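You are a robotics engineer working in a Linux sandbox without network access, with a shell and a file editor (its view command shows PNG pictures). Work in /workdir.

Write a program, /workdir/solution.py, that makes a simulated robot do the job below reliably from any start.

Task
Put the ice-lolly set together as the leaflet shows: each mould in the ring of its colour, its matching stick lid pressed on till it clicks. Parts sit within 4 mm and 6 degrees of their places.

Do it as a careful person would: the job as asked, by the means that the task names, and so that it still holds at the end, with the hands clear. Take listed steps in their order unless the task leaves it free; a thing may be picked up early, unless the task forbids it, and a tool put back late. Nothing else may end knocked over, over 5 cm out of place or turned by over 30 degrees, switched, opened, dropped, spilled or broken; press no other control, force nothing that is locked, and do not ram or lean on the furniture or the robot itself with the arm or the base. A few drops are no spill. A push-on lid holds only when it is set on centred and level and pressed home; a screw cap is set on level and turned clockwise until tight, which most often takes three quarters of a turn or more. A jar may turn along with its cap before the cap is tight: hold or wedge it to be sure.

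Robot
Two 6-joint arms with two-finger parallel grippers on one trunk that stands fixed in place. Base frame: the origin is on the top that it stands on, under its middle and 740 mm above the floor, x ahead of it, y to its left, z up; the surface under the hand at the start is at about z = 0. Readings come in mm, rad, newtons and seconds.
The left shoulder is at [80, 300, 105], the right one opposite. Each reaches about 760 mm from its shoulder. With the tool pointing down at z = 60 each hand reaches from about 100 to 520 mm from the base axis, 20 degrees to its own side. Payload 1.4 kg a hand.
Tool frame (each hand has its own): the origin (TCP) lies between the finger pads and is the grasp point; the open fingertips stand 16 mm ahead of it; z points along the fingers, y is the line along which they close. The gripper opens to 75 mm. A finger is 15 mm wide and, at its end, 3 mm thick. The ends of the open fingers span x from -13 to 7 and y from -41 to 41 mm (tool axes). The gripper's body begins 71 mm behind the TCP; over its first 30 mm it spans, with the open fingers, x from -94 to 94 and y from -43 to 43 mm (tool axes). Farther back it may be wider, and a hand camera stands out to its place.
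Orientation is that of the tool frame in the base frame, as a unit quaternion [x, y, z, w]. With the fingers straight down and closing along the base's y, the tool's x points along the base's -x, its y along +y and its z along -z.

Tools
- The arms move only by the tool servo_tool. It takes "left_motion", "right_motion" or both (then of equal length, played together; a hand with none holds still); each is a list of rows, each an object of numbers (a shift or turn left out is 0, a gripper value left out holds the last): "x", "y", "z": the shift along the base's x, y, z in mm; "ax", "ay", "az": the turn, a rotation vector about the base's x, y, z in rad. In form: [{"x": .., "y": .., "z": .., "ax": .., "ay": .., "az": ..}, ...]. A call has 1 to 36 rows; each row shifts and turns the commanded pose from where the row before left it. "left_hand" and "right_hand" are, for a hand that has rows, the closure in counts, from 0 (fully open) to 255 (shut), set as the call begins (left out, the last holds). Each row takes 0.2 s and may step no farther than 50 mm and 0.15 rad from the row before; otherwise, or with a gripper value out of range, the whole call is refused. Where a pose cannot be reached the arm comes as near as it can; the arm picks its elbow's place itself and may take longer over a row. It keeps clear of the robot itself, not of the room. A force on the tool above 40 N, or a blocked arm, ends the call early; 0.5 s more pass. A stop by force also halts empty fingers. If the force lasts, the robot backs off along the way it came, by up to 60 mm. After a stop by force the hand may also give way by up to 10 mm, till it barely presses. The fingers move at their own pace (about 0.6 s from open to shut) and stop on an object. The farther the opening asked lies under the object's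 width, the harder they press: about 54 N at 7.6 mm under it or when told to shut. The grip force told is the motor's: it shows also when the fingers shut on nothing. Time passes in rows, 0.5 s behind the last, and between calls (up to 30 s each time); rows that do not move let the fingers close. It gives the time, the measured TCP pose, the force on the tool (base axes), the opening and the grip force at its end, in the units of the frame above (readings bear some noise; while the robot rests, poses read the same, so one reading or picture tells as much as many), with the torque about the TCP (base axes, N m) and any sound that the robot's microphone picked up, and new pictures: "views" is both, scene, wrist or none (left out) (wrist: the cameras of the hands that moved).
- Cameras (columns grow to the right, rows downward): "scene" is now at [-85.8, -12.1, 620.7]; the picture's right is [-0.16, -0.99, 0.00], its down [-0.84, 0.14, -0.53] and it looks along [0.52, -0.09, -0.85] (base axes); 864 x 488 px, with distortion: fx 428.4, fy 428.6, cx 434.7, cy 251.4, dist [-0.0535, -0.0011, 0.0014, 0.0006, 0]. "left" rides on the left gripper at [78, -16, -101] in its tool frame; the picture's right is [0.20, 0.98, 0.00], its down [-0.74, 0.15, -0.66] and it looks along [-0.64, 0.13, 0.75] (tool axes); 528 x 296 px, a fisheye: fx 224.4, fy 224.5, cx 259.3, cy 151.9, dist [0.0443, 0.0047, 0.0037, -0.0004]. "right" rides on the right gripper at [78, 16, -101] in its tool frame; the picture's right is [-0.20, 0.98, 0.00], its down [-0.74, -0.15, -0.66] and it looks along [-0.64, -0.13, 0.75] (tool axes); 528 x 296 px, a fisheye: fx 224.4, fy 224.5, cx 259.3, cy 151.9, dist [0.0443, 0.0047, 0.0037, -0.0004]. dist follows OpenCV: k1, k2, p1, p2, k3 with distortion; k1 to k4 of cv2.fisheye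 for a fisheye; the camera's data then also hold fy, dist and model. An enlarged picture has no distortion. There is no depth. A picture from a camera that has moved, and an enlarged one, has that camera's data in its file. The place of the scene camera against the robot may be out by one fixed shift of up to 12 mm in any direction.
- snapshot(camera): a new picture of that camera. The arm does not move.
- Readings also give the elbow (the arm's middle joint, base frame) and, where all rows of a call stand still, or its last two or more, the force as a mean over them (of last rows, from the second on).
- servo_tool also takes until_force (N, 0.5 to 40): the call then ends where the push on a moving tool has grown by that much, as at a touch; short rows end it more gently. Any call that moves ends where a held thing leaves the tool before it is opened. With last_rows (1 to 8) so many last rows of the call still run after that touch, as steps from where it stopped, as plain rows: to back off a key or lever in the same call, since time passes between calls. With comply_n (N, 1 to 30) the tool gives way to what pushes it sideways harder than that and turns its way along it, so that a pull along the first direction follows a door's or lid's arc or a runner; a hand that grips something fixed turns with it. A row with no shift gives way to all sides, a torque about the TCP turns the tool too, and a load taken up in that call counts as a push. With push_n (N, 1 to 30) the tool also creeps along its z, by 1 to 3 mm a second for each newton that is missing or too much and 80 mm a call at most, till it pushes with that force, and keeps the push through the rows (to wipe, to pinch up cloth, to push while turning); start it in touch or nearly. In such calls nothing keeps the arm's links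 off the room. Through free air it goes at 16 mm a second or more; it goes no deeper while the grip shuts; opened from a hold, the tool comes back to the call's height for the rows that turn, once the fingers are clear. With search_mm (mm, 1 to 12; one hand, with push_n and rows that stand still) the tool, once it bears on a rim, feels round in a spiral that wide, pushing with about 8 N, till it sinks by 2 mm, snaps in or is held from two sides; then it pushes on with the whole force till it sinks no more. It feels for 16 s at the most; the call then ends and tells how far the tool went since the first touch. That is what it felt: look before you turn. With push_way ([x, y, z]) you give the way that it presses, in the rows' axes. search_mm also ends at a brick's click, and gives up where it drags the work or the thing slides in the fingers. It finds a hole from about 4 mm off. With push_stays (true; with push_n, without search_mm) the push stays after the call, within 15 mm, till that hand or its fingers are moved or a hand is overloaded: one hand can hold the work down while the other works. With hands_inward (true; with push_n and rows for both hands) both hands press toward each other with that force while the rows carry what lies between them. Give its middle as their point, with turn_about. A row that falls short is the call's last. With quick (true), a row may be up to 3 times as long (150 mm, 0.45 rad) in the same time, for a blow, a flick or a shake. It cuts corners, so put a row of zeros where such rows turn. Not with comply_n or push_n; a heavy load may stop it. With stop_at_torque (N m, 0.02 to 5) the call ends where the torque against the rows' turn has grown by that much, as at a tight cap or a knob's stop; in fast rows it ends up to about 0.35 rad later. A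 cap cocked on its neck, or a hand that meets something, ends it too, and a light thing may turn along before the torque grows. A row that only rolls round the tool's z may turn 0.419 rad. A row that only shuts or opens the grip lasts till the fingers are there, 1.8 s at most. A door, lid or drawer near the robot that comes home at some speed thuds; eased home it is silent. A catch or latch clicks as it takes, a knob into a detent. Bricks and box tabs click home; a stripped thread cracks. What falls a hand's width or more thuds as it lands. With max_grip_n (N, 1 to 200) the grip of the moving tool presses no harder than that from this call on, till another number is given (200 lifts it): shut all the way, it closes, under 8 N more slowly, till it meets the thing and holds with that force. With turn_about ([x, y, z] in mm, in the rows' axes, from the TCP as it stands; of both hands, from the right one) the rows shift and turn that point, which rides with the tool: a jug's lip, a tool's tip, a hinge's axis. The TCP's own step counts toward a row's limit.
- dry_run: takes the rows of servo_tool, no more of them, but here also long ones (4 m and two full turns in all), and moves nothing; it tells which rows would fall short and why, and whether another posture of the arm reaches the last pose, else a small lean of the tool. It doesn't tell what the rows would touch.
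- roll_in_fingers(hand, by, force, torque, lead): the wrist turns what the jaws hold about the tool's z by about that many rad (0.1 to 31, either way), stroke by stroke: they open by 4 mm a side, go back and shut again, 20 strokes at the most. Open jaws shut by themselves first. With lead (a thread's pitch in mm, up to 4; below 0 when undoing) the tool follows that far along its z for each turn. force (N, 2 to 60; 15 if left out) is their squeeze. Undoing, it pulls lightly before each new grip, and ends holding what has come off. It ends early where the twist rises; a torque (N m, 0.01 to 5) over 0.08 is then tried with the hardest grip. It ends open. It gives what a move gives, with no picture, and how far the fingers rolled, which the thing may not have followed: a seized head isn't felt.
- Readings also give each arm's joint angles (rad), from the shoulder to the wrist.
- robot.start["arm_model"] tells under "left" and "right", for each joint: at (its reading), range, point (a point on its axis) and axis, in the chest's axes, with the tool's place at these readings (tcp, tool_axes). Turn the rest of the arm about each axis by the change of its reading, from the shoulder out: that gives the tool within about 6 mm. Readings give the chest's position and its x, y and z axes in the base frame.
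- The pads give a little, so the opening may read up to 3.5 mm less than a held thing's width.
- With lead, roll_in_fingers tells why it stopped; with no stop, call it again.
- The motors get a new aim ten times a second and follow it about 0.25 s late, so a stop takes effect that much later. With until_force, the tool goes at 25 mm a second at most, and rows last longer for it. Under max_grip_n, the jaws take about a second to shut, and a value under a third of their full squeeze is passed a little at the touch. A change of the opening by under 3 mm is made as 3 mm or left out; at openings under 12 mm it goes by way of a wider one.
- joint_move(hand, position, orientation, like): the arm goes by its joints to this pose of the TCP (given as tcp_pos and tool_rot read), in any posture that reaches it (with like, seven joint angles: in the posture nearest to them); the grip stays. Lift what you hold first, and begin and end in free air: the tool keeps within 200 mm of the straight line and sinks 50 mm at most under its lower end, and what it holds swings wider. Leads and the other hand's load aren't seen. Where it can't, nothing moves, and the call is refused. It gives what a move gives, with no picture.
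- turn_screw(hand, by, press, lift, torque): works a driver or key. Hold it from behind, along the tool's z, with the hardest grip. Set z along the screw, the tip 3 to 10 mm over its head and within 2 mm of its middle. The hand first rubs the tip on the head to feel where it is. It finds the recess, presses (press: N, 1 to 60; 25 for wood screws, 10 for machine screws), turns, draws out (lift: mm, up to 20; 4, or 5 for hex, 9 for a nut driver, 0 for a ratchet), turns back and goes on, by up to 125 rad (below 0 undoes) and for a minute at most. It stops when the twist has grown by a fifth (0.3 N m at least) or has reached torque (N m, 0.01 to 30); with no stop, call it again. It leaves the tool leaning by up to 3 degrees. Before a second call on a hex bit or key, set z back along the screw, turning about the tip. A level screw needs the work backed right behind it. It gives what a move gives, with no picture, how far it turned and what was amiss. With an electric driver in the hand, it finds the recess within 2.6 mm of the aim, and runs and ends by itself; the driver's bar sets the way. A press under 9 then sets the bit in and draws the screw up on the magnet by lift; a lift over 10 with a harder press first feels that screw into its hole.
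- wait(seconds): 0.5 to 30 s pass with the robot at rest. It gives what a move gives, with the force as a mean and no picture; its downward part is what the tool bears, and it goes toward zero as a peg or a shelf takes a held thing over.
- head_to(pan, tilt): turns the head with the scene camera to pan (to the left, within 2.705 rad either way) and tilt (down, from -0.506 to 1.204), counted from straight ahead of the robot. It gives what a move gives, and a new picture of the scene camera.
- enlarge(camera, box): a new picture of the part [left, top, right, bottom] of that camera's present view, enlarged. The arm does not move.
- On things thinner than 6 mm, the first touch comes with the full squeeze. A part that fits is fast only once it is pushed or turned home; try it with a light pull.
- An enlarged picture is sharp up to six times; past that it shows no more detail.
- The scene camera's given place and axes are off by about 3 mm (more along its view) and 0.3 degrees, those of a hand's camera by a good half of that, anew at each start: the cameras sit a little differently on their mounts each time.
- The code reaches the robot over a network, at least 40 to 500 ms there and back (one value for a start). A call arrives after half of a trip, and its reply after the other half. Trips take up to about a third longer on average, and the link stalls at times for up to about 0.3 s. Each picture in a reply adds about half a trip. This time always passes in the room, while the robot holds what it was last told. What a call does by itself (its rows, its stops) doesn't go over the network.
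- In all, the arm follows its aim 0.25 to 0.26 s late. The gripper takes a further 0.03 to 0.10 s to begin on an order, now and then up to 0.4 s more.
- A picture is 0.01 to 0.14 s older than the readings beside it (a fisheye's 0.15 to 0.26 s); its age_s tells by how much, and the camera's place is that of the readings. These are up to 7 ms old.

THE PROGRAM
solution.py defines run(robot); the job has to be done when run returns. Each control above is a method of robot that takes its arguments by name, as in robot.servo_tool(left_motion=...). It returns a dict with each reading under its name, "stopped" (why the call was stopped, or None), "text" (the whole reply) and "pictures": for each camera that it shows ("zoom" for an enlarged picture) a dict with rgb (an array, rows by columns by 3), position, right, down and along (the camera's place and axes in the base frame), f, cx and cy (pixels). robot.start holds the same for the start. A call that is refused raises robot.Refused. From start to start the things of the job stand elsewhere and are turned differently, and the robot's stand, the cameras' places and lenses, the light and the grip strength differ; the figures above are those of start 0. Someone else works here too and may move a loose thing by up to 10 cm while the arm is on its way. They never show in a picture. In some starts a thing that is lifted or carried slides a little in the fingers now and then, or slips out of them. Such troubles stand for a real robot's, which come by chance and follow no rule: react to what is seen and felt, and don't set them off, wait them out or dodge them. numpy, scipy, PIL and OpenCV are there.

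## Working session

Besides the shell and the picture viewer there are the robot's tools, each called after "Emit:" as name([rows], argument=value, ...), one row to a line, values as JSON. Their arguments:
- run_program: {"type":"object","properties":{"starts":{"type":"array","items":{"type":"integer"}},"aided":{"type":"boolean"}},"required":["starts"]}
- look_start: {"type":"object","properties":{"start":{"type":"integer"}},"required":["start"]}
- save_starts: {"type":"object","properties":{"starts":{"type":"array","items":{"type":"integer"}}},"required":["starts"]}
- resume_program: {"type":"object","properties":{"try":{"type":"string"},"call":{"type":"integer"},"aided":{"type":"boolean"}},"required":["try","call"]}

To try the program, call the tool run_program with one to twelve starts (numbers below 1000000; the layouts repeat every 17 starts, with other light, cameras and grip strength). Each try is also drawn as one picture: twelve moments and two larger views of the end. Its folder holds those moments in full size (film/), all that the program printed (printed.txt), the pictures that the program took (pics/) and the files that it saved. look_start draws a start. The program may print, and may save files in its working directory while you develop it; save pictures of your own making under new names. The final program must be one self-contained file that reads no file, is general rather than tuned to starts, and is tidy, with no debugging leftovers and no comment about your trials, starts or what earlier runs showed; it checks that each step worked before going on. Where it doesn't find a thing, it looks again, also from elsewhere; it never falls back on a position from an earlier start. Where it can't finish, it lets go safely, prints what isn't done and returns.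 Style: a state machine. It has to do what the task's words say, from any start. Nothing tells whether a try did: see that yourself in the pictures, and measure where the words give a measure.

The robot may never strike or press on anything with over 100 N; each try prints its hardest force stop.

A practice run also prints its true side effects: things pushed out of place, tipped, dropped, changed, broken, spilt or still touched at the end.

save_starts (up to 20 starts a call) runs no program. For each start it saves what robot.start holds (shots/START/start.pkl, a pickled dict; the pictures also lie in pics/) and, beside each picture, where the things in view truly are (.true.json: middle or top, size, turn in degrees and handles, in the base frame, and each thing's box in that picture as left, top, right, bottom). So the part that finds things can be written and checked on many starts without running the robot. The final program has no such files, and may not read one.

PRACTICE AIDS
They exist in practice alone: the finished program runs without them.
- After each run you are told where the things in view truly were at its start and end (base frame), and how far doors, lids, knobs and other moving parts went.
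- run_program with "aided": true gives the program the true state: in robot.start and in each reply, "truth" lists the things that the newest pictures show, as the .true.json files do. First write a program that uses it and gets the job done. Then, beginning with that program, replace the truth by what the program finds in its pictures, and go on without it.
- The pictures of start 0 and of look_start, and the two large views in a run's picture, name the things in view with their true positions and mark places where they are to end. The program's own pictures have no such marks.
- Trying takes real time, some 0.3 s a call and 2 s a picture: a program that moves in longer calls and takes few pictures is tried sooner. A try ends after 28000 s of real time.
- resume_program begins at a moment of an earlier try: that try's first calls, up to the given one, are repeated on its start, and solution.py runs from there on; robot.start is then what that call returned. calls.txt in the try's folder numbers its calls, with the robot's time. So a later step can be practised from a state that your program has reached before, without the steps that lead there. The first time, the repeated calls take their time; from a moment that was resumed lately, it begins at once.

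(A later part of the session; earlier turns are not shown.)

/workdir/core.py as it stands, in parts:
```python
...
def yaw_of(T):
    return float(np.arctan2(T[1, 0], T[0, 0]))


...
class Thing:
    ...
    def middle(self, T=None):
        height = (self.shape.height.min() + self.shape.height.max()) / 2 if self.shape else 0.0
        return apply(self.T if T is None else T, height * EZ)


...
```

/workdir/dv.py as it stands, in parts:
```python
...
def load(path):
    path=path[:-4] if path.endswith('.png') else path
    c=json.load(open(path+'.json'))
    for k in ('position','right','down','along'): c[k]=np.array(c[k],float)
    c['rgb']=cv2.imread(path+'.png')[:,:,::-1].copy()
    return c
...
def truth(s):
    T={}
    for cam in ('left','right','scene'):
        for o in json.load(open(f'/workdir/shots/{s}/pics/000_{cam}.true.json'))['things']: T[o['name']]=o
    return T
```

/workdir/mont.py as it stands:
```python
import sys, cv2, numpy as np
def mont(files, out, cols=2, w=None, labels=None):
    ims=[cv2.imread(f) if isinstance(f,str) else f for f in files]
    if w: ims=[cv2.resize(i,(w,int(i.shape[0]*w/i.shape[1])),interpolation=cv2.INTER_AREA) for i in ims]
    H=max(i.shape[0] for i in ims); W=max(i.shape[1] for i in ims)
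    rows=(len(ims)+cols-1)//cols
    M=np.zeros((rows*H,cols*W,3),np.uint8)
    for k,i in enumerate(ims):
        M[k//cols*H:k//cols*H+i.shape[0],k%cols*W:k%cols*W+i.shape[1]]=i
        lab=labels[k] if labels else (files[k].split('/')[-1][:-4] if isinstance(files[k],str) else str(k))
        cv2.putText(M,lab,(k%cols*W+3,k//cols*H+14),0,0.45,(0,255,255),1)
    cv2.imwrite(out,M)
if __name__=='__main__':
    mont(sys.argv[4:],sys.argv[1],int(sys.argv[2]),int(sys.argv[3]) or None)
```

```bash
cd /workdir && cat src/p4_finding.py
```

```text
# ---------------------------------------------------------------------------
# Finding the furniture, the stand and the plate in a picture of the whole table
# ---------------------------------------------------------------------------

ON_TABLE = (8, 8, 0.01, 1e-5, 1e-5, 0.1)


def dots(start, end, spacing=12.0):
    return np.linspace(start, end, 2 + int(norm(np.subtract(end, start)) / spacing))


def border(box, grow, spacing=20.0):
    """Points round the upper face of a box, that far outside its edge."""
    (a, b, _), (c, d, z) = box.low - grow, box.high + (grow, grow, 0)
    corners = [(a, b, z), (c, b, z), (c, d, z), (a, d, z)]
    return np.vstack([dots(corners[k - 1], corners[k], spacing) for k in range(4)])


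def search_level(view, feature, wanted, unwanted, centre, spans, steps):
    """The level pose at which a feature image is highest on some points and lowest on others."""
    probes = np.vstack([wanted, unwanted])
    weights = np.r_[np.full(len(wanted), 1 / len(wanted)), np.full(len(unwanted), -1 / len(unwanted))]
    feature = cv2.GaussianBlur(feature.astype(np.float32), (0, 0), 1.5)
    steps = np.array(steps, float)
    for _ in range(4):
        xs, ys, yaws = (c + np.arange(-s, s + 1e-6, d) for c, s, d in zip(centre, spans, steps))
        grid = np.array(list(product(xs, ys, [0.0])))
        scores = np.array([view.sample(feature, view.project(grid[:, None] + apply(spin(2, yaw), probes))) @ weights
                           for yaw in yaws])
        k, n = np.unravel_index(scores.argmax(), scores.shape)
        centre, spans, steps = (grid[n, 0], grid[n, 1], yaws[k]), 1.5 * steps * (np.array(spans) > 0), steps / 2
    return flat_pose(centre[0], centre[1], 0, centre[2]), float(scores.max())


def find_table(view):
    """The table's corner between the two walls."""
    bare = (view.hsv[..., 1] < 0.08) & (view.hsv[..., 2] > 0.3)
    inside, outside = ([*dots((-g, g, 0), (-g, 1100, 0), 40), *dots((-g, g, 0), (-500, g, 0), 25)] for g in (9, -9))
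    return Thing("table", search_level(view, bare, inside, outside, (780, -700, 0), (160, 260, 0), (10, 10, 1))[0])


def find_leaflet(view):
    """The leaflet, by the lines between its panels."""
    grey = view.image.mean(-1)
    lines = cv2.morphologyEx(cv2.GaussianBlur(grey, (0, 0), 1), cv2.MORPH_BLACKHAT, np.ones((9, 9)))
    lines = cv2.dilate(np.clip(lines / (grey + 0.1), 0, 0.1) * 10, np.ones((3, 3)))
    tilt = MODELS["leaflet"][0][2]

    def grid(shift):
        upright = [dots((0, y + shift, 10), (0, y + shift, 200), 24) for y in np.linspace(-203, 203, 5)]
        level = [dots((0, -200, z + shift), (0, 200, z + shift), 24) for z in (8, 136)]
        return apply(tilt, np.vstack(upright + level))

    T, score = search_level(view, lines, grid(0), grid(9), (590, -30, 0), (110, 260, rad(12)), (5, 5, rad(2)))
    return Thing("leaflet", T) if score > 0.15 else None


def find_basket(view):
    """The washing basket, by the cloth that shows over its near wall."""
    count, labels, stats, _ = cv2.connectedComponentsWithStats(view.mask("teal") * (view.hsv[..., 1] > 0.5))
    cloth = 1 + np.argmax(stats[1:, cv2.CC_STAT_AREA]) if count > 1 else 0
    if not cloth or stats[cloth, cv2.CC_STAT_AREA] < (view.focal[0] / 20) ** 2:
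        return None
    points = view.on_level(np.argwhere(labels == cloth)[::20, ::-1], 90)
    return Thing("basket", flat_pose(np.median(points[:, 0]) + 25, np.percentile(points[:, 1], 1) + 70, 0, 0))


def find_rack(view, kind, side):
    thing = Thing(kind, HERE)
    board, roof = thing.members[0][1], thing.members[1][1]
    centre = (360, side * 290, 0)
    eye = view.T[:3, 3] - centre
    inside = np.vstack([border(board, -8), border(roof, -8)])
    outside = np.vstack([border(board, 14) - (0, 0, 8), border(roof, 14)])
    beside = np.all([np.isinf(box.ray_hit(HERE, eye, unit(outside - eye))) for _, box, _ in thing.members], 0)
    thing.T, score = search_level(view, view.mask("teal") * (view.hsv[..., 1] < 0.5), inside, outside[beside],
                                  centre, (140, 260, rad(36)), (14, 14, rad(6)))
    thing.T = fit_thing(thing, [view], ON_TABLE, 10).T
    return thing if score > 0.3 else None


def levelling(view, racks):
    """The small move of the camera that puts the racks on the table top; rounded edges make them look 1 mm lower."""
    feet = np.array([fit_thing(rack, [view], (10, 10, 15, 0.003, 0.003, 0.05), 10).T[:3, 3] for rack in racks])
    middle = feet.mean(0)
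    across = feet[:, 1] - middle[1]
    slope = across @ feet[:, 2] / (across @ across + 200.0 ** 2)
    return shifted(turned(HERE, -slope * EX, middle), -(middle[2] + 1) * EZ)


def steel_outline(view, T):
    """The stand's edge against the table, looked for near where the pose puts it."""
    hull = cv2.convexHull(np.float32(view.project(MODELS["stand"][0][1].corners(T)[0])))[:, 0].astype(float)
    sides = [(dots(a, b, 6)[2:-2], unit(b - a)) for a, b in zip(hull, np.roll(hull, -1, 0))]
    points = np.vstack([p for p, _ in sides])
    normals = np.vstack([np.tile((d[1], -d[0]), (len(p), 1)) for p, d in sides])
    steps = np.arange(-12, 16, 0.5)
    pixels = points[:, None] + steps[:, None] * normals[:, None]
    grey, saturation = view.sample(view.image, pixels).mean(-1), view.sample(view.hsv, pixels)[..., 1]
    beyond = np.min([np.roll(grey, -k, 1) for k in range(3, 13)], 0)
    rise = (beyond - np.roll(grey, 3, 1))[:, 3:-13]
    rows, at = np.arange(len(points)), rise.argmax(1) + 3
    window = at[:, None] + np.arange(-3, 6)
    near = grey[rows[:, None], window]
    share = np.clip((near - near[:, :1]) / (near[:, -1:] - near[:, :1] + 1e-6), 0, 1)
    points = points + (steps[window[:, -1]] - 0.5 * (share.sum(1) - 0.5))[:, None] * normals
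    good = (rise.max(1) > 0.1) & (saturation[rows, at + 8] < 0.1) & (saturation[rows, at - 3] < 0.3) & view.shows(points)
    return view.grazing(points[good], normals[good])


def pin_contrast(view, T, x, radius):
    """How sharply the sides and the top of a pin of that radius show at that end of the stand."""
    top = apply(T, (x, 0, PIN_TOP))
    toward = unit((top - view.T[:3, 3]) * (1, 1, 0))
    turns = np.r_[np.full(6, -np.pi / 2), np.linspace(-1.2, 1.2, 6), np.full(6, np.pi / 2)]
    outward = np.cos(turns)[:, None] * toward + np.sin(turns)[:, None] * np.cross(EZ, toward)
    drop = np.r_[np.linspace(13, 3, 6), np.full(6, 2.0), np.linspace(3, 13, 6)]
    best = 0.0
    for shift in product(np.arange(-1.5, 1.6, 0.5), repeat=2):
        rims = top + (*shift, 0) - drop[:, None] * EZ + np.multiply.outer((radius - 0.8, radius + 0.8), outward)
        inner, outer = view.sample(view.image, view.project(rims)).mean(-1)
        best = max(best, float(np.mean(np.sqrt(np.abs(np.log((inner + 0.02) / (outer + 0.02)))))))
    return best


def fit_stand(view, T):
    """The rounded edges make the base look about a millimetre higher than it is."""
    base = [("steel", MODELS["stand"][0][1], pose(EZ))]
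    for scales in ((6, 4, 2, 1), (1, 0.7, 0.5)):
        fit = fit_body(base, T, {"steel": steel_outline(view, T)}, ON_TABLE, scales)
        T = fit.T
    return fit


def thick_pin_lead(view, T):
    """Positive if the thick pin is at the +x end of the pose."""
    return sum(np.sign(x) * (pin_contrast(view, T, x, PIN_RADII[1]) - pin_contrast(view, T, x, PIN_RADII[0]))
               for x in (-PIN_X, PIN_X))


def find_stand(view):
    _, saturation, value = np.moveaxis(view.hsv, -1, 0)
    dark = np.clip(0.95 - value, 0, 0.45) * (saturation < 0.25) * (1 - view.mask("teal")) * (value > 0.15)
    base = MODELS["stand"][0][1]
    T, _ = search_level(view, dark, np.vstack([border(base, -9), border(base, -40)]), border(base, 12),
                        (330, -50, 0), (150, 280, rad(90)), (14, 14, rad(7.5)))
    fit = fit_stand(view, T)
    if fit.count < 50:
        return None
    return Thing("stand", fit.T if thick_pin_lead(view, fit.T) > 0 else fit.T @ spin(2, np.pi))


def blobs(mask, least):
    """The pixels (column, row) of each connected patch of a mask, the largest first."""
    _, labels, stats, _ = cv2.connectedComponentsWithStats(mask)
    return [np.argwhere(labels[top:top + height, left:left + width] == k)[:, ::-1] + (left, top)
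            for k, (left, top, width, height, area) in sorted(enumerate(stats), key=lambda item: -item[1][4])
            if k and area >= least]


def find_plate(view):
    """The plate, by the pair of coloured patches that best explains its other rings."""
    turns = np.linspace(0, 2 * np.pi, 12, endpoint=False)
    band = 23 * np.c_[np.cos(turns), np.sin(turns), 0 * turns]
    middles = {colour: [(p.min(0) + p.max(0)) / 2 for p in blobs(view.mask(colour), (view.focal[0] / 70) ** 2)[:4]]
               for colour in COLOURS}
    best, most = None, 0.0
    for (first, second), z in product(combinations(COLOURS, 2), (12, PLATE_TOP)):
        step = np.subtract(RINGS[second], RINGS[first])
        for pixels in product(middles[first], middles[second]):
            a, b = view.on_level(pixels, z)
            if abs(norm(b - a) / norm(step) - 1) < 0.12:
                T = pose((a + b) / 2, EZ * (np.arctan2(*(b - a)[1::-1]) - np.arctan2(*step[::-1])))
                T = T @ pose((*-np.add(RINGS[first], RINGS[second]) / 2, 0))
                seen = sum(view.sample(view.mask(colour), view.project(apply(T, band + (*xy, 0)))[None]).mean()
                           for colour, xy in RINGS.items())
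                if seen > most:
                    best, most = T, seen
    if most < 2.0:
        return None
    plate = Thing("plate", best)
    plate.T = fit_thing(plate, [view], (15, 15, 25, 0.15, 0.15, 0.15)).T
    return plate


# ---------------------------------------------------------------------------
# Finding moulds and lids
# ---------------------------------------------------------------------------

AT_REST = (12, 12, 0.7, 0.012, 0.012, 0.3)
LEANING = (8, 8, 3, 0.25, 0.25, 0.25)


def surfaces(things):
    """The level faces that something can lie on."""
    return [(shape, T) for thing in things if thing.kind in ("table", "mould rack", "lid rack", "stand", "plate")
            for _, shape, T in thing.placed() if isinstance(shape, Box) and min(shape.half[:2]) > 50]


def resting_pose(kind, tilt, yaw):
    """A part's pose on a level face at z = 0, with its middle over the origin."""
    part = Thing(kind, spin(2, yaw) @ spin(1, rad(tilt)))
    return shifted(part.T, -np.r_[part.middle()[:2], part.shape.lowest(part.T)[2]])


RESTING = {kind: [resting_pose(kind, tilt, yaw) for tilt in tilts
                  for yaw in (np.arange(20) * np.pi / 10 if tilt % 180 else [0.0])]
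           for kind, tilts in (("mould", (0, 73, 86.3, 180)), ("lid", (71, 112.4, 127)))}
SKINS = {kind: shape.skin(4.0) for kind, shape in SHAPES.items()}


def alike(A, B, distance, angle):
    """Whether two poses of a round part are nearly the same."""
    return norm(A[:3, 3] - B[:3, 3]) < distance and angle_between(A[:3, 2], B[:3, 2]) < angle


class Sight:
    """A view with what is known to stand in it, to tell where a part should show and does not."""

    STRIDE = 4

    def __init__(self, view, things):
        self.view, self.things = view, things
        grid = np.stack(np.meshgrid(*(np.arange(0, n, self.STRIDE) for n in view.size)), -1)
        rays = view.rays(grid)
        boxes = [(shape, T) for thing in things if thing.kind not in ("table", "mast")
                 for _, shape, T in thing.placed() if isinstance(shape, Box) and apply(T, shape.high)[2] > 20]
        depth = np.min([np.full(len(rays), 1e4)] + [box.ray_hit(T, view.T[:3, 3], rays) for box, T in boxes], 0)
        self.depth = cv2.erode(np.float32(depth.reshape(grid.shape[:2])), np.ones((2, 2)))
        self.furniture = Obstacles([member for thing in things if not thing.shape for member in thing.placed()])
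        coloured = np.any([view.mask(colour) for colour in COLOURS], 0)
        hiding = coloured | (view.hsv[..., 2] < 0.3) & (view.mask("teal") == 0)
        self.bare = 1 - cv2.dilate(hiding.astype(np.uint8), np.ones((5, 5)))

    def missing(self, points, pixels):
        """Which points ought to be in plain sight where there is only background."""
        view = self.view
        free = view.sample(self.depth, pixels / self.STRIDE) + 3 > norm(points - view.T[:3, 3])
        return free & view.shows(pixels) & (view.sample(self.bare, pixels) > 0)

    def unexplained(self, colour, slack=3.0):
        """The pixels of a colour that lie farther than slack (mm) from all known things."""
        view = self.view
        known = [member for thing in self.things for member in thing.placed() if member[0] == colour]
        mask = view.mask(colour) * (1 - view.covered(known, 1 + int(slack * view.focal[0] / view.T[2, 3] / 1.4)))
        paper = view.covered([member for thing in self.things if thing.kind == "leaflet" for member in thing.placed()])
        _, labels = cv2.connectedComponents(mask)
        off_paper = np.bincount(labels[(mask > 0) & (paper == 0)], minlength=labels.max() + 1) > 0
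        return cv2.morphologyEx(off_paper[labels].astype(np.uint8), cv2.MORPH_OPEN, np.ones((2, 2)))

    def agreement(self, part, mask):
        """How many pixels of the part show in the mask, and how many should but do not."""
        view = self.view
        patch, low = view.silhouette(part.placed())
        pixels = np.argwhere(patch)[::3, ::-1] + low
        if len(pixels) == 0:
            return 0.0, 0.0
        points = view.T[:3, 3] + (norm(part.middle() - view.T[:3, 3]) + 5) * view.rays(pixels)
        return 3.0 * mask[pixels[:, 1], pixels[:, 0]].sum(), 3.0 * self.missing(points[None], pixels[None]).sum()

    def sunk(self, part):
        return -self.furniture.clearance(apply(part.T, SKINS[part.kind]), 0.0, 0.0)

    def guesses(self, kind, patch, mask, count):
        """Distinct resting poses that put the most of a part on a patch and the least on background."""
        view, shape = self.view, SHAPES[kind]
        eye, ray = view.T[:3, 3], view.rays(patch.mean(0))[0]
        across = axial_pose(eye, ray)[:3, :2]
        cells = np.stack(np.meshgrid(*[np.arange(-52, 53) * 2.0] * 2), -1) @ across.T
        ranked = []
        for face, T in surfaces(self.things):
            level = apply(T, face.high * EZ)[2] + 22
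            centre = view.on_level(patch.mean(0), level)[0]
            if level > eye[2] - 20 or face.distance(apply(inv(T), centre - 22 * EZ)) > 50:
                continue
            pixels = view.project(centre + cells)
            feature = np.float32(view.sample(mask, pixels) - 0.8 * self.missing(centre + cells, pixels))
            for rest in RESTING[kind]:
                rest = shifted(rest, centre - 22 * EZ)
                stamp = np.zeros((61, 61), np.float32)
                for corners in shape.corners(rest, 12):
                    flat = (corners - eye) @ across / ((corners - eye) @ ray)[:, None] * norm(centre - eye)
                    cv2.fillConvexPoly(stamp, cv2.convexHull(np.int32(flat * 4 + 240)), 1.0, shift=3)
                _, score, _, (column, row) = cv2.minMaxLoc(cv2.matchTemplate(feature, stamp, cv2.TM_CCORR))
                place = view.on_level(pixels[row + 30, column + 30], level)[0]
                if np.all(np.abs(apply(inv(T), place) - face.middle)[:2] < face.half[:2] + 10):
                    ranked.append((score / norm(centre - eye) ** 2 * (1 if rest[2, 2] < 0.99 else 1.1), shifted(rest, place - centre)))
        chosen = []
        for _, T in sorted(ranked, key=lambda item: -item[0]):
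            if len(chosen) < count and not any(alike(T, C, 9, 0.6) for C in chosen) and self.sunk(Thing(kind, T)) < 3.2:
                chosen.append(T)
        if kind == "lid":
            seats = [t.T @ pose((x, y, LID_RACK_TOP)) for t in self.things if t.kind == "lid rack" for x, y, _ in LID_HOLES]
            seats += [t.T for t in self.things if t.kind == "mould"]
            chosen += [T for T in seats if norm(np.cross(T[:3, 3] - eye, ray)) < 30]
        return chosen

    def locate(self, kind, colour, mask):
        """The best explanation of some of the mask by a part, at rest or leaning on something, and its merit."""
        results = [(0.0, None, 0.0)]
        for patch in blobs(mask, 30)[:3]:
            for T in self.guesses(kind, patch, mask, 6):
                for slack, weight in ((AT_REST, 1.0), (LEANING, 0.85)):
                    part = Thing(kind, T, colour)
                    fit = fit_thing(part, [self.view], slack, 12)
                    T = part.T = fit.T
                    shown, missing = self.agreement(part, mask)
                    merit = weight * (shown - 2 * missing) * (0.3 + 0.7 * fit.share) / max(1, self.sunk(part) - 1.5)
                    results.append((merit, part, shown))
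                    if fit.share > 0.85 or merit < 0.2 * max(result[0] for result in results):
                        break
        merit, part, shown = max(results, key=lambda result: result[0])
        if part:
            rival = max(m for m, other, _ in results if other is None or not alike(other.T, part.T, 14, 0.35))
            area = shown * (norm(part.middle() - self.view.T[:3, 3]) / self.view.focal[0]) ** 2
            part.sure = area > 700 and merit > max(1.1 * rival, 0.55 * shown)
        return part, merit

    def find_parts(self, colour, kinds):
        """Those of a colour's missing parts that the view shows."""
        mask, found, kinds = self.unexplained(colour), [], list(kinds)
        while kinds:
            part, merit = max((self.locate(kind, colour, mask) for kind in kinds), key=lambda result: result[1])
            if merit < 40:
                break
            found.append(part)
            kinds.remove(part.kind)
            mask = mask * (1 - self.view.covered(part.placed(), 3))
        return found
```

```bash
cd /workdir && cat build.sh dv.py sv.py t_parts.py exp.py solution.py; cat cal3.py | head -120
```

```text
#!/bin/bash
cd /workdir; cat src/p?_*.py > core.py
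import json, cv2, numpy as np
def load(path):
    path=path[:-4] if path.endswith('.png') else path
    c=json.load(open(path+'.json'))
    for k in ('position','right','down','along'): c[k]=np.array(c[k],float)
    c['rgb']=cv2.imread(path+'.png')[:,:,::-1].copy()
    return c
def proj(c,P):
    d=np.asarray(P,float)-c['position']
    x,y,z=d@c['right'],d@c['down'],d@c['along']
    m=c.get('model')
    if m=='fisheye':
        r=np.hypot(x,y)+1e-9; t=np.arctan2(r,z); k=c['dist']
        s=t*(1+k[0]*t**2+k[1]*t**4+k[2]*t**6+k[3]*t**8)/r; x,y=x*s,y*s
    else:
        x,y=x/z,y/z
        if m:
            k=c['dist']; r=x*x+y*y; s=1+k[0]*r+k[1]*r*r+k[4]*r**3
            x,y=x*s+2*k[2]*x*y+k[3]*(r+2*x*x),y*s+k[2]*(r+2*y*y)+2*k[3]*x*y
    return np.stack([c['cx']+c['f']*x,c['cy']+c.get('fy',c['f'])*y],-1)
def rect(c,o,ex,ey,w,h,s):
    X,Y=np.meshgrid((np.arange(int(w*s))+.5)/s-w/2,(np.arange(int(h*s))+.5)/s-h/2)
    uv=proj(c,np.array(o)+X[...,None]*np.array(ex)-Y[...,None]*np.array(ey)).astype(np.float32)
    return cv2.remap(c['rgb'],uv[...,0],uv[...,1],cv2.INTER_CUBIC)
def grid(im,w,h,s,step=10):
    im=im.copy()
    for x in range(-(int(w/2)//step)*step,int(w/2)+1,step):
        u=int((x+w/2)*s); cv2.line(im,(u,0),(u,8),(255,255,0),1); cv2.putText(im,str(x),(u-10,20),0,0.35,(255,255,0),1)
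        for y in range(-(int(h/2)//step)*step,int(h/2)+1,step):
            v=int((h/2-y)*s); cv2.circle(im,(u,v),1,(0,255,255),-1)
    for y in range(-(int(h/2)//step)*step,int(h/2)+1,step):
        v=int((h/2-y)*s); cv2.putText(im,str(y),(2,v+4),0,0.35,(255,255,0),1)
    return im
def save(f,rgb): cv2.imwrite(f,np.ascontiguousarray(rgb[:,:,::-1]))
def overlay(view, items, scale=1, pts=None):
    im=np.clip(view.image*200,0,255).astype(np.uint8)
    im=cv2.resize(im,None,fx=scale,fy=scale,interpolation=cv2.INTER_CUBIC)
    for shape,T in items:
        m=np.zeros(im.shape[:2],np.uint8)
        for rim in shape.corners(T,64):
            uv=(np.clip(view.project(rim),-3e3,3e3)+.5)*scale-.5
            cv2.fillConvexPoly(m,cv2.convexHull(np.round(uv*8).astype(np.int32)),1,shift=3)
        cv2.drawContours(im,cv2.findContours(m,cv2.RETR_EXTERNAL,cv2.CHAIN_APPROX_NONE)[0],-1,(0,255,255),1)
    return np.ascontiguousarray(im[:,:,::-1])
def truth(s):
    T={}
    for cam in ('left','right','scene'):
        for o in json.load(open(f'/workdir/shots/{s}/pics/000_{cam}.true.json'))['things']: T[o['name']]=o
    return T
import pickle,glob,sys
sys.path.insert(0,'/workdir')
from core import *
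def survey(s):
    f=glob.glob(f'/workdir/runs/00[67]_start{s}/survey.pkl')[0]
    return pickle.load(open(f,'rb'))
from dv import truth
np.set_printoptions(precision=2,suppress=True,linewidth=160)
def true_body(s):
    T=truth(s); body=[]
    p=T['white rack plate']
    if p['tilt']==0:
        P=flat_pose(p['centre'][0],p['centre'][1],14,rad(p['yaw']))
        body+=[(c,sh,P@l) for c,sh,l in MODELS['plate'][2:]]
    for c in COLOURS:
        o=T.get(c+' lolly mould')
        if o and o['tilt']==0: body.append((c,MOULD,pose((o['centre'][0],o['centre'][1],85 if o['centre'][2]<46 else 93))))
        o=T.get(c+' stick lid')
        if o and o['tilt']==0: body.append((c,LID,pose((o['centre'][0],o['centre'][1],64))))
    return body
def true_view(s):
    st,r,m=survey(s)
    v=View(m,white_of(m['rgb']),camera_pose(m))
    body=true_body(s); outl=outlines_near(body,[v],20,400)
    C=v.T[:3,3].copy()
    f=fit_body([(c,sh,pose(-C)@T) for c,sh,T in body],pose(C),outl,np.r_[15,15,15,.01,.01,.01],scales=(15,12,8,5,3,2,1.2,.7,.5,.5))
    D=f.T@pose(-C)
    T0=v.T; v.T=inv(D)@v.T
    return v,f,np.r_[v.T[:3,3]-C,np.degrees(rotvec(v.T@inv(T0)))]
def rectify(v,o,ex,ey,w,h,s):
    X,Y=np.meshgrid((np.arange(int(w*s))+.5)/s-w/2,(np.arange(int(h*s))+.5)/s-h/2)
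    uv=v.project(np.array(o)+X[...,None]*np.array(ex)-Y[...,None]*np.array(ey))
    return np.clip(v.sample(v.image,uv)*210,0,255).astype(np.uint8)
def tv(s):
    st,r,m=survey(s)
    return View(m,white_of(m['rgb']),pickle.load(open('/workdir/cams.pkl','rb'))[s])
def crops(v,parts,size=70,px=300,T=None):
    ims=[]
    for p in parts:
        c=v.project(p.middle()); r=int(size*v.focal[0]/norm(p.middle()-v.T[:3,3])); x0,y0=max(0,int(c[0])-r),max(0,int(c[1])-r); k=px/(2*r)
        im=cv2.resize(np.clip(v.image[y0:y0+2*r,x0:x0+2*r]*210,0,255).astype(np.uint8)[:,:,::-1],None,fx=k,fy=k,interpolation=cv2.INTER_CUBIC)
        m=np.zeros(im.shape[:2],np.uint8)
        for rim in p.shape.corners(p.T,48):
            cv2.fillConvexPoly(m,cv2.convexHull(np.int32(((v.project(rim)-(x0,y0)+.5)*k-.5)*8)),1,shift=3)
        cv2.drawContours(im,cv2.findContours(m,cv2.RETR_EXTERNAL,cv2.CHAIN_APPROX_NONE)[0],-1,(255,255,0),1)
        for u in (v.edge(p.colour)[0]-(x0,y0)+.5)*k-.5: cv2.circle(im,(int(u[0]),int(u[1])),0,(255,255,255),-1)
        ims.append(im)
    return ims
from sv import *
import time
from dv import overlay
from mont import mont
from multiprocessing import Pool
cv2.setNumThreads(1)
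def one(s):
    st,r,m=survey(s); v=View(m,white_of(m['rgb']),camera_pose(m)); tr=truth(s); t0=time.time()
    v.T=levelling(v,[find_rack(v,'mould rack',1),find_rack(v,'lid rack',-1)])@v.T
    D=pickle.load(open('cams.pkl','rb'))[s]@inv(v.T)
    things=[t for t in (find_table(v),find_leaflet(v),find_basket(v),find_rack(v,'mould rack',1),find_rack(v,'lid rack',-1),find_stand(v),find_plate(v)) if t]
    t1=time.time(); S=Sight(v,things); parts=[]
    for c in COLOURS: parts+=S.find_parts(c,SHAPES)
    out=f'{s} t={t1-t0:.1f},{time.time()-t1:.1f} n={len(parts)} dz={np.round(apply(D,[[370,250,0],[370,-350,0],[550,0,0]])[:,2],1)}'
    for p in parts:
        o=tr.get(p.colour+(' lolly mould' if p.kind=='mould' else ' stick lid'))
        if not o: out+=f' {p.name}?'; continue
        e=apply(D,p.middle())-o['centre']; tl=np.degrees(np.arccos(p.T[2,2]))-o['tilt']
        if norm(e)>3.5 or abs(tl)>3 or not p.sure: out+=f' | {p.name} {np.round(e)} {tl:.0f} {"" if p.sure else "UNSURE"}'
    pickle.dump((v.T,things+parts),open(f'v/world{s}.pkl','wb'))
    return out
if __name__=='__main__':
    ss=[int(a) for a in sys.argv[1:]] or range(17)
    with Pool(2) as P:
        for o in P.imap(one,ss): print(o)
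import sys; sys.path.insert(0,'/workdir')
from core import *
import pickle
np.set_printoptions(precision=2,suppress=True,linewidth=160)
class X:
    def __init__(s,robot):
        s.robot=robot; s.r=robot.start; s.cmd={h:s.T(h) for h in HANDS}; s.log=[]
    def T(s,h): return pose(s.r[h+'_tcp_pos'],Rotation.from_quat(s.r[h+'_tool_rot']).as_rotvec())
    def q(s,h): return joints_from_reading(h,s.r[h+'_joint angles'])
    def rows(s,h,Ts,**k):
        rows=[]
        for T in Ts:
            c=s.cmd[h]; rows.append(dict(zip(('x','y','z','ax','ay','az'),map(float,np.r_[T[:3,3]-c[:3,3],rotvec(T@inv(c))])))); s.cmd[h]=T
        for i in range(0,len(rows),36):
            s.r=s.robot.servo_tool(**{h+'_motion':rows[i:i+36]},**k)
            extra=[l for l in s.r['text'].split('\n') if not l.startswith(('left_','right_','time','chest','head'))and 'allow a turn' not in l]
            if extra or s.r['stopped']: print('   !',s.r['stopped'],extra)
        return s.r
    def jpath(s,h,q):
        q0=inverse(h,s.cmd[h])[0]
        for n in range(1,200):
            Ts=forward(h,q0+np.linspace(0,1,n+1)[:,None]*(q-q0))
            if all(apart(a,b)[0]<35 and apart(a,b)[1]<0.13 for a,b in zip(Ts,Ts[1:])): return Ts[1:]
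    def joints(s,h,q,**k): return s.rows(h,s.jpath(h,q),**k)
    def line(s,h,T,step=25,**k):
        d,a=apart(s.cmd[h],T); n=int(max(1,np.ceil(d/step),np.ceil(a/0.12)))
        return s.rows(h,blend(s.cmd[h],T,np.arange(1,n+1)/n),**k)
    def err(s,h,T=None):
        T=s.cmd[h] if T is None else T
        M=s.T(h); return np.r_[M[:3,3]-T[:3,3],np.degrees(rotvec(M@inv(T)))]
PTS=np.array([[0,0,16],[94,0,-85],[-94,43,-71],[-94,-43,-71],[0,70,-60],[0,-70,-60],[-43,0,-240]])
def low(T): return apply(T,PTS)[...,2].min()
import sys; sys.path.insert(0,'/workdir')
from exp import *
def run(robot):
    x=X(robot); h='right'
    q=x.q(h); q1=q.copy(); q1[1]-=0.15; q1[2]-=0.15;q1[3]=1.4
    x.joints(h,q1)
    x.joints(h,np.array([q[0],-0.3,1.6,1.4,0,0]))
    r=robot.head_to(pan=-0.3,tilt=0.85); p=r['pictures']['scene']
    v=View(p,np.ones(3),camera_pose(p))
    P=np.array([280,-120,260.]); z=unit([0.3,0.95,0]); d=unit(P-50*z-v.T[:3,3]); z=unit(z-(z@d)*d)
    out=[]
    for name,cands in (('x',[np.c_[s*d,np.cross(z,s*d),z] for s in (1,-1)]),('y',[np.c_[np.cross(s*d,z),s*d,z] for s in (1,-1)])):
        for R in cands:
            T=np.eye(4); T[:3,:3]=R; T[:3,3]=P
            q,m=inverse(h,T); print(name,q,m)
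            if m<0.05: continue
            x.joints(h,q)
            for c in ((0,110,170,255) if name=='x' else (0,)):
                x.rows(h,[T]*5,right_hand=c)
                uv=v.project(P-70*z); b=[int(uv[0]-150),int(uv[1]-100),int(uv[0]+150),int(uv[1]+100)]
                out.append((name,c,x.r['right_finger_gap'],x.T(h),robot.enlarge(camera='scene',box=b)['pictures']['zoom']))
                print(c,x.r['right_finger_gap'])
    pickle.dump(out,open('grip.pkl','wb'))
from exp import *
import core
S,log=pickle.load(open('runs/005_start0/log.pkl','rb'))
out=pickle.load(open('cal1.pkl','rb'))[(0,'right')]
steps=np.arange(-3,4.1,.5)
P=flat_pose(246,-367,14,rad(-111))
for ci,(c,s,m) in enumerate(PLATE_RINGS):
  acc=[]
  for (h,r,cmd),l in list(zip(log,out))[:24]:
    p=r['pictures'][h]; v=View(p,white_of(S['pictures'][h]['rgb']),camera_pose(p))
    R=Shape([(0,26.4)]); B=[(cc,R,inv(l[4])@P@mm) for cc,s,mm in PLATE_RINGS]
    F=fit_body(B,l[3].T,{cc:v.outline(cc) for cc in COLOURS},[30,30,30,.1,.1,.1],scales=(2,1.2,.7,.5,.5,.5,.5))
    T=F.T@B[ci][2]; a=np.linspace(0,6.28,40); u=np.c_[np.cos(a),np.sin(a),0*a]
    e=v.project(apply(T,27*u)); i=v.project(apply(T,19*u)); n=unit(e-i)
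    ok=v.shows(e,8)&(norm(e-i)>6.5)&(v.sample(v.mask(c),((e+i)/2)[None])[0]>0)
    if ok.any(): acc+=list(v.sample(v.image,e[ok][:,None]+steps[:,None]*n[ok][:,None]))
  A=np.median(acc,0); ch=A-A.mean(1,keepdims=True); lv=ch@unit(ch[0]-ch[-1])
  L=A**2.2; cl=L-L.mean(1,keepdims=True); ll=cl@unit(cl[0]-cl[-1])
  f=lambda x:((x-x[-1])/(x[0]-x[-1])).round(2)
  print(c,len(acc),'\n chroma',f(lv),'\n luma  ',f(A.mean(1)),'\n linlum',f(L.mean(1)),'\n linchr',f(ll))
print(steps)
```

View /workdir/start0/pics/000_scene.png

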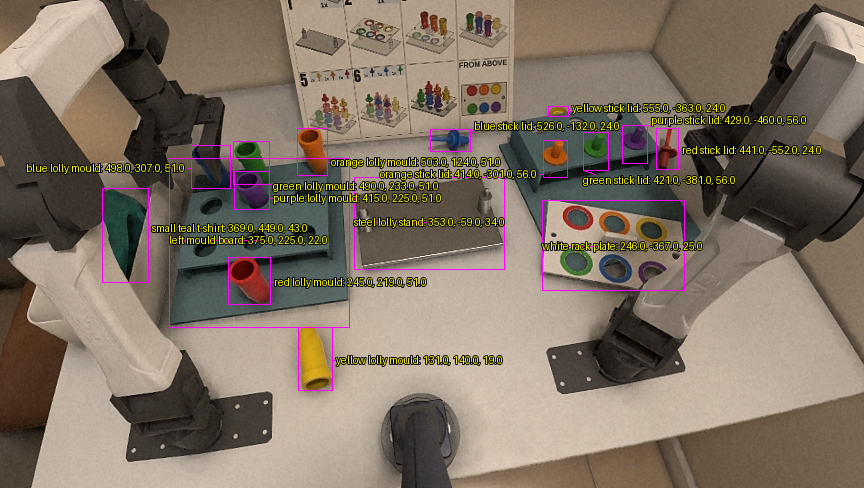

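```bash
cd /workdir && ./build.sh && OMP_NUM_THREADS=1 python3 t_parts.py 2>&1 | cut -c1-260
```

```text
0 t=1.8,10.0 n=12 dz=[-0.4 -0.5 -0.3] | yellow lid [-3.  4.  7.] 14 UNSURE | red lid [-4.  6.  7.] 15 
1 t=1.7,8.8 n=12 dz=[-0.5 -1.1 -0.3] | yellow lid [ 0.  0. -1.] 1 UNSURE | purple lid [-0.  0. -1.] 0 UNSURE
2 t=1.7,7.6 n=12 dz=[ 0.5 -0.5  0.4] | orange lid [-3.  1.  7.] 14  | red lid [ 10. -10.  -7.] -41 UNSURE | purple lid [17. -9. -7.] -42 UNSURE
3 t=1.7,8.3 n=12 dz=[ 0.2  0.1 -0.1]
4 t=1.7,10.0 n=12 dz=[ 0.5 -0.2 -0.5] | yellow lid [-17.  15.  13.] 56 UNSURE
5 t=1.6,8.6 n=12 dz=[-0.  -0.4 -0.6] | orange lid [-0. -0.  0.] 0 UNSURE
6 t=1.8,9.2 n=12 dz=[-1.4  0.9  0.1] | orange lid [17.  1. -6.] -42 UNSURE
7 t=1.5,8.1 n=12 dz=[-0.8  0.1  0.5] | yellow lid [ 13. -11.  -5.] -41 UNSURE | purple lid [-8.  6.  9.] 15 UNSURE
8 t=1.6,8.2 n=12 dz=[-0.9  0.3 -0.9]
9 t=1.6,7.9 n=12 dz=[-0.3 -1.  -0.4] | yellow lid [-5.  6.  5.] 0 UNSURE | purple lid [-4.  5.  6.] 15 
10 t=1.7,9.4 n=12 dz=[-1.  -0.9  0.3] | red mould [ 2.  1. -3.] 1  | purple lid [-7.  9.  7.] 15 UNSURE
11 t=1.7,7.9 n=12 dz=[-0.   0.6 -0.1]
12 t=1.7,7.1 n=12 dz=[-0.5 -0.4 -0.3]
13 t=1.6,8.4 n=12 dz=[-0.2 -0.2 -0.6] | yellow lid [-0. -1. -0.] 1 UNSURE | blue lid [-4.  1.  7.] 15 
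14 t=1.7,7.7 n=12 dz=[-0.4 -0.  -0.5]
15 t=1.8,9.0 n=12 dz=[-1.2 -1.3 -0.1]
16 t=1.8,8.6 n=12 dz=[-0.6 -1.1 -1.2] | orange lid [-3.  1.  6.] 15  | red lid [-4.  0.  6.] 15 UNSURE | purple lid [ 14. -13.  -8.] -42 UNSURE
```

```bash
cd /workdir && cat > t_list.py <<'E'
from sv import *
for s in range(17):
    C,th=pickle.load(open(f'v/world{s}.pkl','rb'))
    o=f'{s}: '
    for t in th:
        if t.kind in('stand','plate'): o+=f'{t.kind} {t.T[0,3]:.0f},{t.T[1,3]:.0f},{t.T[2,3]:.0f}@{np.degrees(yaw_of(t.T)):.0f} t{np.degrees(np.arccos(t.T[2,2])):.0f} | '
    o+='\n   '
    for k in ('mould','lid'):
        for t in th:
            if t.kind==k:
                m=t.middle(); tl=np.degrees(np.arccos(t.T[2,2])); o+=f'{t.colour[0]}{k[0]} {m[0]:.0f},{m[1]:.0f},{m[2]:.0f}'+(f' t{tl:.0f}@{np.degrees(np.arctan2(t.T[1,2],t.T[0,2])):.0f}' if tl>5 else '')+'; '
        o+='\n   '
    print(o.rstrip())
E
python3 t_list.py
```

```text
0: stand 359,-68,-0@92 t0 | plate 250,-376,14@-111 t0 | 
   ym 137,131,19 t87@-170; om 509,114,50; rm 251,210,51; pm 421,216,50; bm 504,297,51; gm 496,224,50; 
   yl 556,-368,31 t127@-45; ol 419,-311,56; rl 440,-556,31 t127@160; pl 434,-470,56; bl 531,-142,24 t113@-77; gl 426,-390,56;
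1: stand 343,-90,-0@-90 t0 | plate 212,-430,14@96 t5 | 
   ym 264,177,51; om 413,135,50; rm 328,216,50; pm 413,216,50; bm 495,232,50; gm 311,78,50; 
   yl 558,-416,24 t113@-11; ol 548,-169,24 t113@-113; rl 496,-476,56; pl 550,-545,24 t112@26; bl 521,-30,24 t113@69; gl 419,-479,30 t89@161;
2: stand 305,-87,-0@76 t0 | plate 259,-438,15@83 t0 | 
   ym 273,296,51; om 517,127,50; rm 252,211,51; pm 422,218,50; bm 337,138,50; gm 534,202,50; 
   yl 500,-386,56; ol 490,-117,31 t127@-169; rl 566,-456,18 t71@112; pl 487,-553,18 t71@148; bl 559,-160,18 t71@-51; gl 424,-386,56;
3: stand 349,8,-0@169 t0 | plate 200,-293,14@-90 t0 | 
   ym 187,386,50; om 417,170,50; rm 173,244,50; pm 454,239,50; bm 278,205,50; gm 449,348,50; 
   yl 568,-409,24 t112@156; ol 354,-220,56; rl 400,-390,56; pl 326,-377,56; bl 441,-147,24 t112@142; gl 339,-298,56;
4: stand 378,-167,0@-145 t0 | plate 252,-482,14@110 t0 | 
   ym 334,201,50; om 419,41,50; rm 247,198,50; pm 492,104,50; bm 498,177,51; gm 418,201,50; 
   yl 566,-448,31 t127@-58; ol 426,-410,56; rl 501,-571,56; pl 426,-570,56; bl 548,-238,24 t113@-103; gl 425,-490,56;
5: stand 372,-198,0@173 t0 | plate 239,-513,15@167 t0 | 
   ym 239,175,51; om 428,-90,23 t73@-90; rm 207,90,42; pm 416,123,50; bm 482,100,50; gm 416,203,50; 
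   yl 496,-489,56; ol 512,-224,18 t71@53; rl 542,-657,24 t112@-124; pl 410,-654,24 t112@-159; bl 496,-408,56; gl 420,-488,56;
6: stand 321,34,0@-26 t0 | plate 257,-398,14@-80 t0 | 
   ym 250,256,51; om 508,196,50; rm 259,410,51; pm 409,315,50; bm 323,235,51; gm 477,325,50; 
   yl 472,-306,56; ol 524,20,18 t71@-178; rl 401,-531,24 t112@56; pl 392,-498,24 t113@156; bl 545,-118,24 t113@-71; gl 396,-304,56;
7: stand 303,65,0@-11 t0 | plate 285,-214,14@-174 t0 | 
   ym 248,389,51; om 512,57,42; rm 254,289,51; pm 494,303,50; bm 339,253,50; gm 505,415,50; 
   yl 496,-450,18 t71@134; ol 447,-201,56; rl 326,-414,31 t127@-127; pl 606,-521,31 t127@76; bl 470,-23,24 t113@-80; gl 448,-281,56;
8: stand 375,13,-0@179 t0 | plate 279,-231,13@-93 t0 | 
   ym 344,412,50; om 409,192,50; rm 271,386,50; pm 525,409,50; bm 633,276,19 t85@-14; gm 429,412,50; 
   yl 512,-280,56; ol 464,-123,24 t112@25; rl 391,-433,24 t113@-102; pl 437,-360,56; bl 557,-123,24 t112@-92; gl 508,-478,24 t112@37;
9: stand 308,-173,0@-151 t0 | plate 230,-481,15@-87 t0 | 
   ym 224,220,51; om 490,19,50; rm 217,75,51; pm 506,131,50; bm 309,42,51; gm 454,207,50; 
   yl 515,-617,29 t99@51; ol 358,-418,32 t112@-71; rl 507,-544,56; pl 324,-684,31 t127@60; bl 478,-386,56; gl 418,-479,56;
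10: stand 377,-72,-0@-90 t0 | plate 286,-451,15@95 t0 | 
   ym 225,237,51; om 512,88,50; rm 200,163,42; pm 415,213,50; bm 619,219,19 t86@3; gm 506,291,50; 
   yl 491,-379,56; ol 408,-213,24 t113@-11; rl 484,-590,24 t112@147; pl 493,-622,31 t127@53; bl 479,-299,56; gl 416,-389,56;
11: stand 236,-83,0@-75 t0 | plate 237,-471,13@92 t0 | 
   ym 168,268,50; om 379,8,18 t86@-109; rm 173,191,50; pm 457,143,50; bm 275,135,51; gm 468,255,50; 
   yl 492,-649,24 t112@129; ol 314,-283,32 t113@7; rl 437,-456,56; pl 362,-456,56; bl 453,-160,24 t112@-175; gl 361,-376,56;
12: stand 346,-83,-0@-90 t0 | plate 254,-381,14@84 t0 | 
   ym 271,306,51; om 493,64,42; rm 267,197,51; pm 520,196,50; bm 332,143,51; gm 418,303,50; 
   yl 253,-612,24 t113@19; ol 491,-113,24 t113@-110; rl 703,-527,24 t112@-169; pl 421,-469,56; bl 436,-201,24 t113@-83; gl 381,-632,24 t113@58;
13: stand 329,49,-0@178 t0 | plate 238,-316,13@-99 t0 | 
   ym 278,431,50; om 502,84,42; rm 256,348,51; pm 492,343,50; bm 318,142,24 t73@-89; gm 471,433,50; 
   yl 421,-319,32 t113@-103; ol 377,-180,31 t127@110; rl 497,-392,56; pl 422,-387,56; bl 496,-97,31 t127@-152; gl 360,-386,32 t113@-98;
14: stand 262,-40,-0@-86 t0 | plate 215,-373,14@99 t0 | 
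   ym 206,338,51; om 467,123,42; rm 207,255,51; pm 447,400,50; bm 417,255,51; gm 458,322,50; 
   yl 470,-563,24 t112@55; ol 436,-146,24 t113@-132; rl 363,-527,24 t113@13; pl 366,-402,56; bl 441,53,24 t113@81; gl 365,-322,56;
15: stand 301,37,-0@-0 t0 | plate 278,-268,15@-85 t0 | 
   ym 257,434,51; om 371,133,24 t73@-86; rm 234,351,51; pm 402,326,50; bm 464,264,50; gm 463,374,50; 
   yl 477,-251,56; ol 396,-178,56; rl 548,-366,24 t113@20; pl 409,-338,56; bl 476,-16,24 t112@146; gl 402,-258,56;
16: stand 374,1,0@158 t0 | plate 237,-286,14@177 t0 | 
   ym 272,397,51; om 466,184,50; rm 227,286,51; pm 508,338,50; bm 316,224,50; gm 516,257,51; 
   yl 490,-293,56; ol 361,-165,39 t127@-162; rl 546,-401,31 t127@-11; pl 479,-465,18 t71@134; bl 490,-213,56; gl 381,-380,32 t113@0;
```

```bash
cd /workdir && python3 - <<'E'
from dv import truth
from collections import Counter
c=Counter()
for s in range(17):
    for n,o in truth(s).items():
        if 'lid' in n and 'board' not in n or 'mould' in n and 'board' not in n: c[(n.split()[-1],o['tilt'])]+=1
        if 'stick lid' in n and o['tilt'] not in (0,112,113,71): print(s,n,o)
print(sorted(c.items()))
print(truth(0))
E
```

```text
1 green stick lid {'name': 'green stick lid', 'centre': [423.0, -470.0, 30.0], 'size': [43.0, 43.0, 88.0], 'yaw': 162.0, 'tilt': 90, 'foot_top_z': [8.0, 51.0], 'box': [555, 132, 577, 163]}
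7 red stick lid {'name': 'red stick lid', 'centre': [318.0, -420.0, 32.0], 'size': [43.0, 43.0, 88.0], 'yaw': -128.0, 'tilt': 126, 'foot_top_z': [-11.0, 76.0], 'box': [647, 290, 669, 322]}
9 yellow stick lid {'name': 'yellow stick lid', 'centre': [517.0, -624.0, 23.0], 'size': [43.0, 43.0, 88.0], 'yaw': 0.0, 'tilt': 99, 'foot_top_z': [-9.0, 55.0], 'box': [562, 148, 583, 160]}
13 orange stick lid {'name': 'orange stick lid', 'centre': [374.0, -185.0, 32.0], 'size': [43.0, 43.0, 88.0], 'yaw': 92.0, 'tilt': 126, 'foot_top_z': [-14.0, 78.0], 'box': [476, 200, 513, 233]}
[(('lid', 0), 43), (('lid', 71), 3), (('lid', 90), 1), (('lid', 99), 1), (('lid', 112), 44), (('lid', 113), 8), (('lid', 126), 2), (('mould', 0), 95), (('mould', 70), 1), (('mould', 72), 1), (('mould', 74), 1), (('mould', 86), 4)]
{'steel lolly stand': {'name': 'steel lolly stand', 'centre': [353.0, -59.0, 34.0], 'size': [240.0, 156.0, 68.0], 'yaw': 92.0, 'tilt': 0, 'foot_top_z': [0.0, 68.0], 'box': [354, 177, 504, 269]}, 'white rack plate': {'name': 'white rack plate', 'centre': [246.0, -367.0, 25.0], 'size': [236.0, 152.0, 34.0], 'yaw': -111.0, 'tilt': 0, 'foot_top_z': [8.0, 42.0], 'box': [542, 200, 684, 290]}, 'green lolly mould': {'name': 'green lolly mould', 'centre': [490.0, 233.0, 51.0], 'size': [42.0, 42.0, 85.0], 'yaw': -99.0, 'tilt': 0, 'foot_top_z': [8.0, 93.0], 'box': [233, 141, 269, 184]}, 'purple lolly mould': {'name': 'purple lolly mould', 'centre': [415.0, 225.0, 51.0], 'size': [42.0, 42.0, 85.0], 'yaw': -90.0, 'tilt': 0, 'foot_top_z': [8.0, 93.0], 'box': [234, 171, 269, 209]}, 'orange lolly mould': {'name': 'orange lolly mould', 'centre': [503.0, 124.0, 51.0], 'size': [42.0, 42.0, 85.0], 'yaw': 50.0, 'tilt': 0, 'foot_top_z': [8.0, 93.0], 'box': [297, 128, 327, 175]}, 'yellow lolly mould': {'name':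 'yellow lolly mould', 'centre': [131.0, 140.0, 19.0], 'size': [42.0, 42.0, 85.0], 'yaw': 90.0, 'tilt': 86, 'foot_top_z': [-11.0, 49.0], 'box': [298, 327, 332, 390]}, 'red lolly mould': {'name': 'red lolly mould', 'centre': [245.0, 219.0, 51.0], 'size': [42.0, 42.0, 85.0], 'yaw': 163.0, 'tilt': 0, 'foot_top_z': [8.0, 93.0], 'box': [228, 257, 270, 304]}, 'blue lolly mould': {'name': 'blue lolly mould', 'centre': [498.0, 307.0, 51.0], 'size': [42.0, 42.0, 85.0], 'yaw': -89.0, 'tilt': 0, 'foot_top_z': [8.0, 93.0], 'box': [191, 145, 230, 188]}, 'blue stick lid': {'name': 'blue stick lid', 'centre': [526.0, -132.0, 24.0], 'size': [43.0, 43.0, 88.0], 'yaw': -152.0, 'tilt': 112, 'foot_top_z': [-20.0, 68.0], 'box': [430, 129, 470, 151]}, 'yellow stick lid': {'name': 'yellow stick lid', 'centre': [555.0, -363.0, 24.0], 'size': [43.0, 43.0, 88.0], 'yaw': -26.0, 'tilt': 113, 'foot_top_z': [-12.0, 61.0], 'box': [548, 106, 568, 116]}, 'red stick lid': {'name': 'red stick lid', 'centre': [441.0, -552.0, 24.0], 'size': [43.0, 43.0, 88.0], 'yaw': -120.0, 'tilt': 112, 'foot_top_z': [-16.0, 64.0], 'box': [656, 128, 678, 169]}, 'orange stick lid': {'name': 'orange stick lid', 'centre': [414.0, -301.0, 56.0], 'size': [43.0, 43.0, 88.0], 'yaw': -85.0, 'tilt': 0, 'foot_top_z': [12.0, 100.0], 'box': [543, 140, 567, 177]}, 'green stick lid': {'name': 'green stick lid', 'centre': [421.0, -381.0, 56.0], 'size': [43.0, 43.0, 88.0], 'yaw': -85.0, 'tilt': 0, 'foot_top_z': [12.0, 100.0], 'box': [583, 132, 608, 170]}, 'purple stick lid': {'name': 'purple stick lid', 'centre': [429.0, -460.0, 56.0], 'size': [43.0, 43.0, 88.0], 'yaw': -85.0, 'tilt': 0, 'foot_top_z': [12.0, 100.0], 'box': [622, 125, 647, 163]}, 'left mould board': {'name': 'left mould board', 'centre': [375.0, 225.0, 22.0], 'size': [280.0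, 310.0, 44.0], 'yaw': -90.0, 'tilt': 0, 'foot_top_z': [0.0, 44.0], 'box': [169, 158, 349, 327]}, 'small teal t-shirt': {'name': 'small teal t-shirt', 'centre': [369.0, 449.0, 43.0], 'corners': [[260.0, 390.0, 16.0], [442.0, 404.0, 7.0], [462.0, 518.0, 17.0], [290.0, 488.0, 12.0]], 'top_z': 135.0, 'own_corners': [[363.0, 514.0, 5.0], [372.0, 456.0, 5.0], [263.0, 413.0, 5.0], [444.0, 502.0, 5.0]], 'lies_open': 0.16, 'neck': [347.0, 403.0, 12.0], 'box': [102, 188, 148, 282]}}
```

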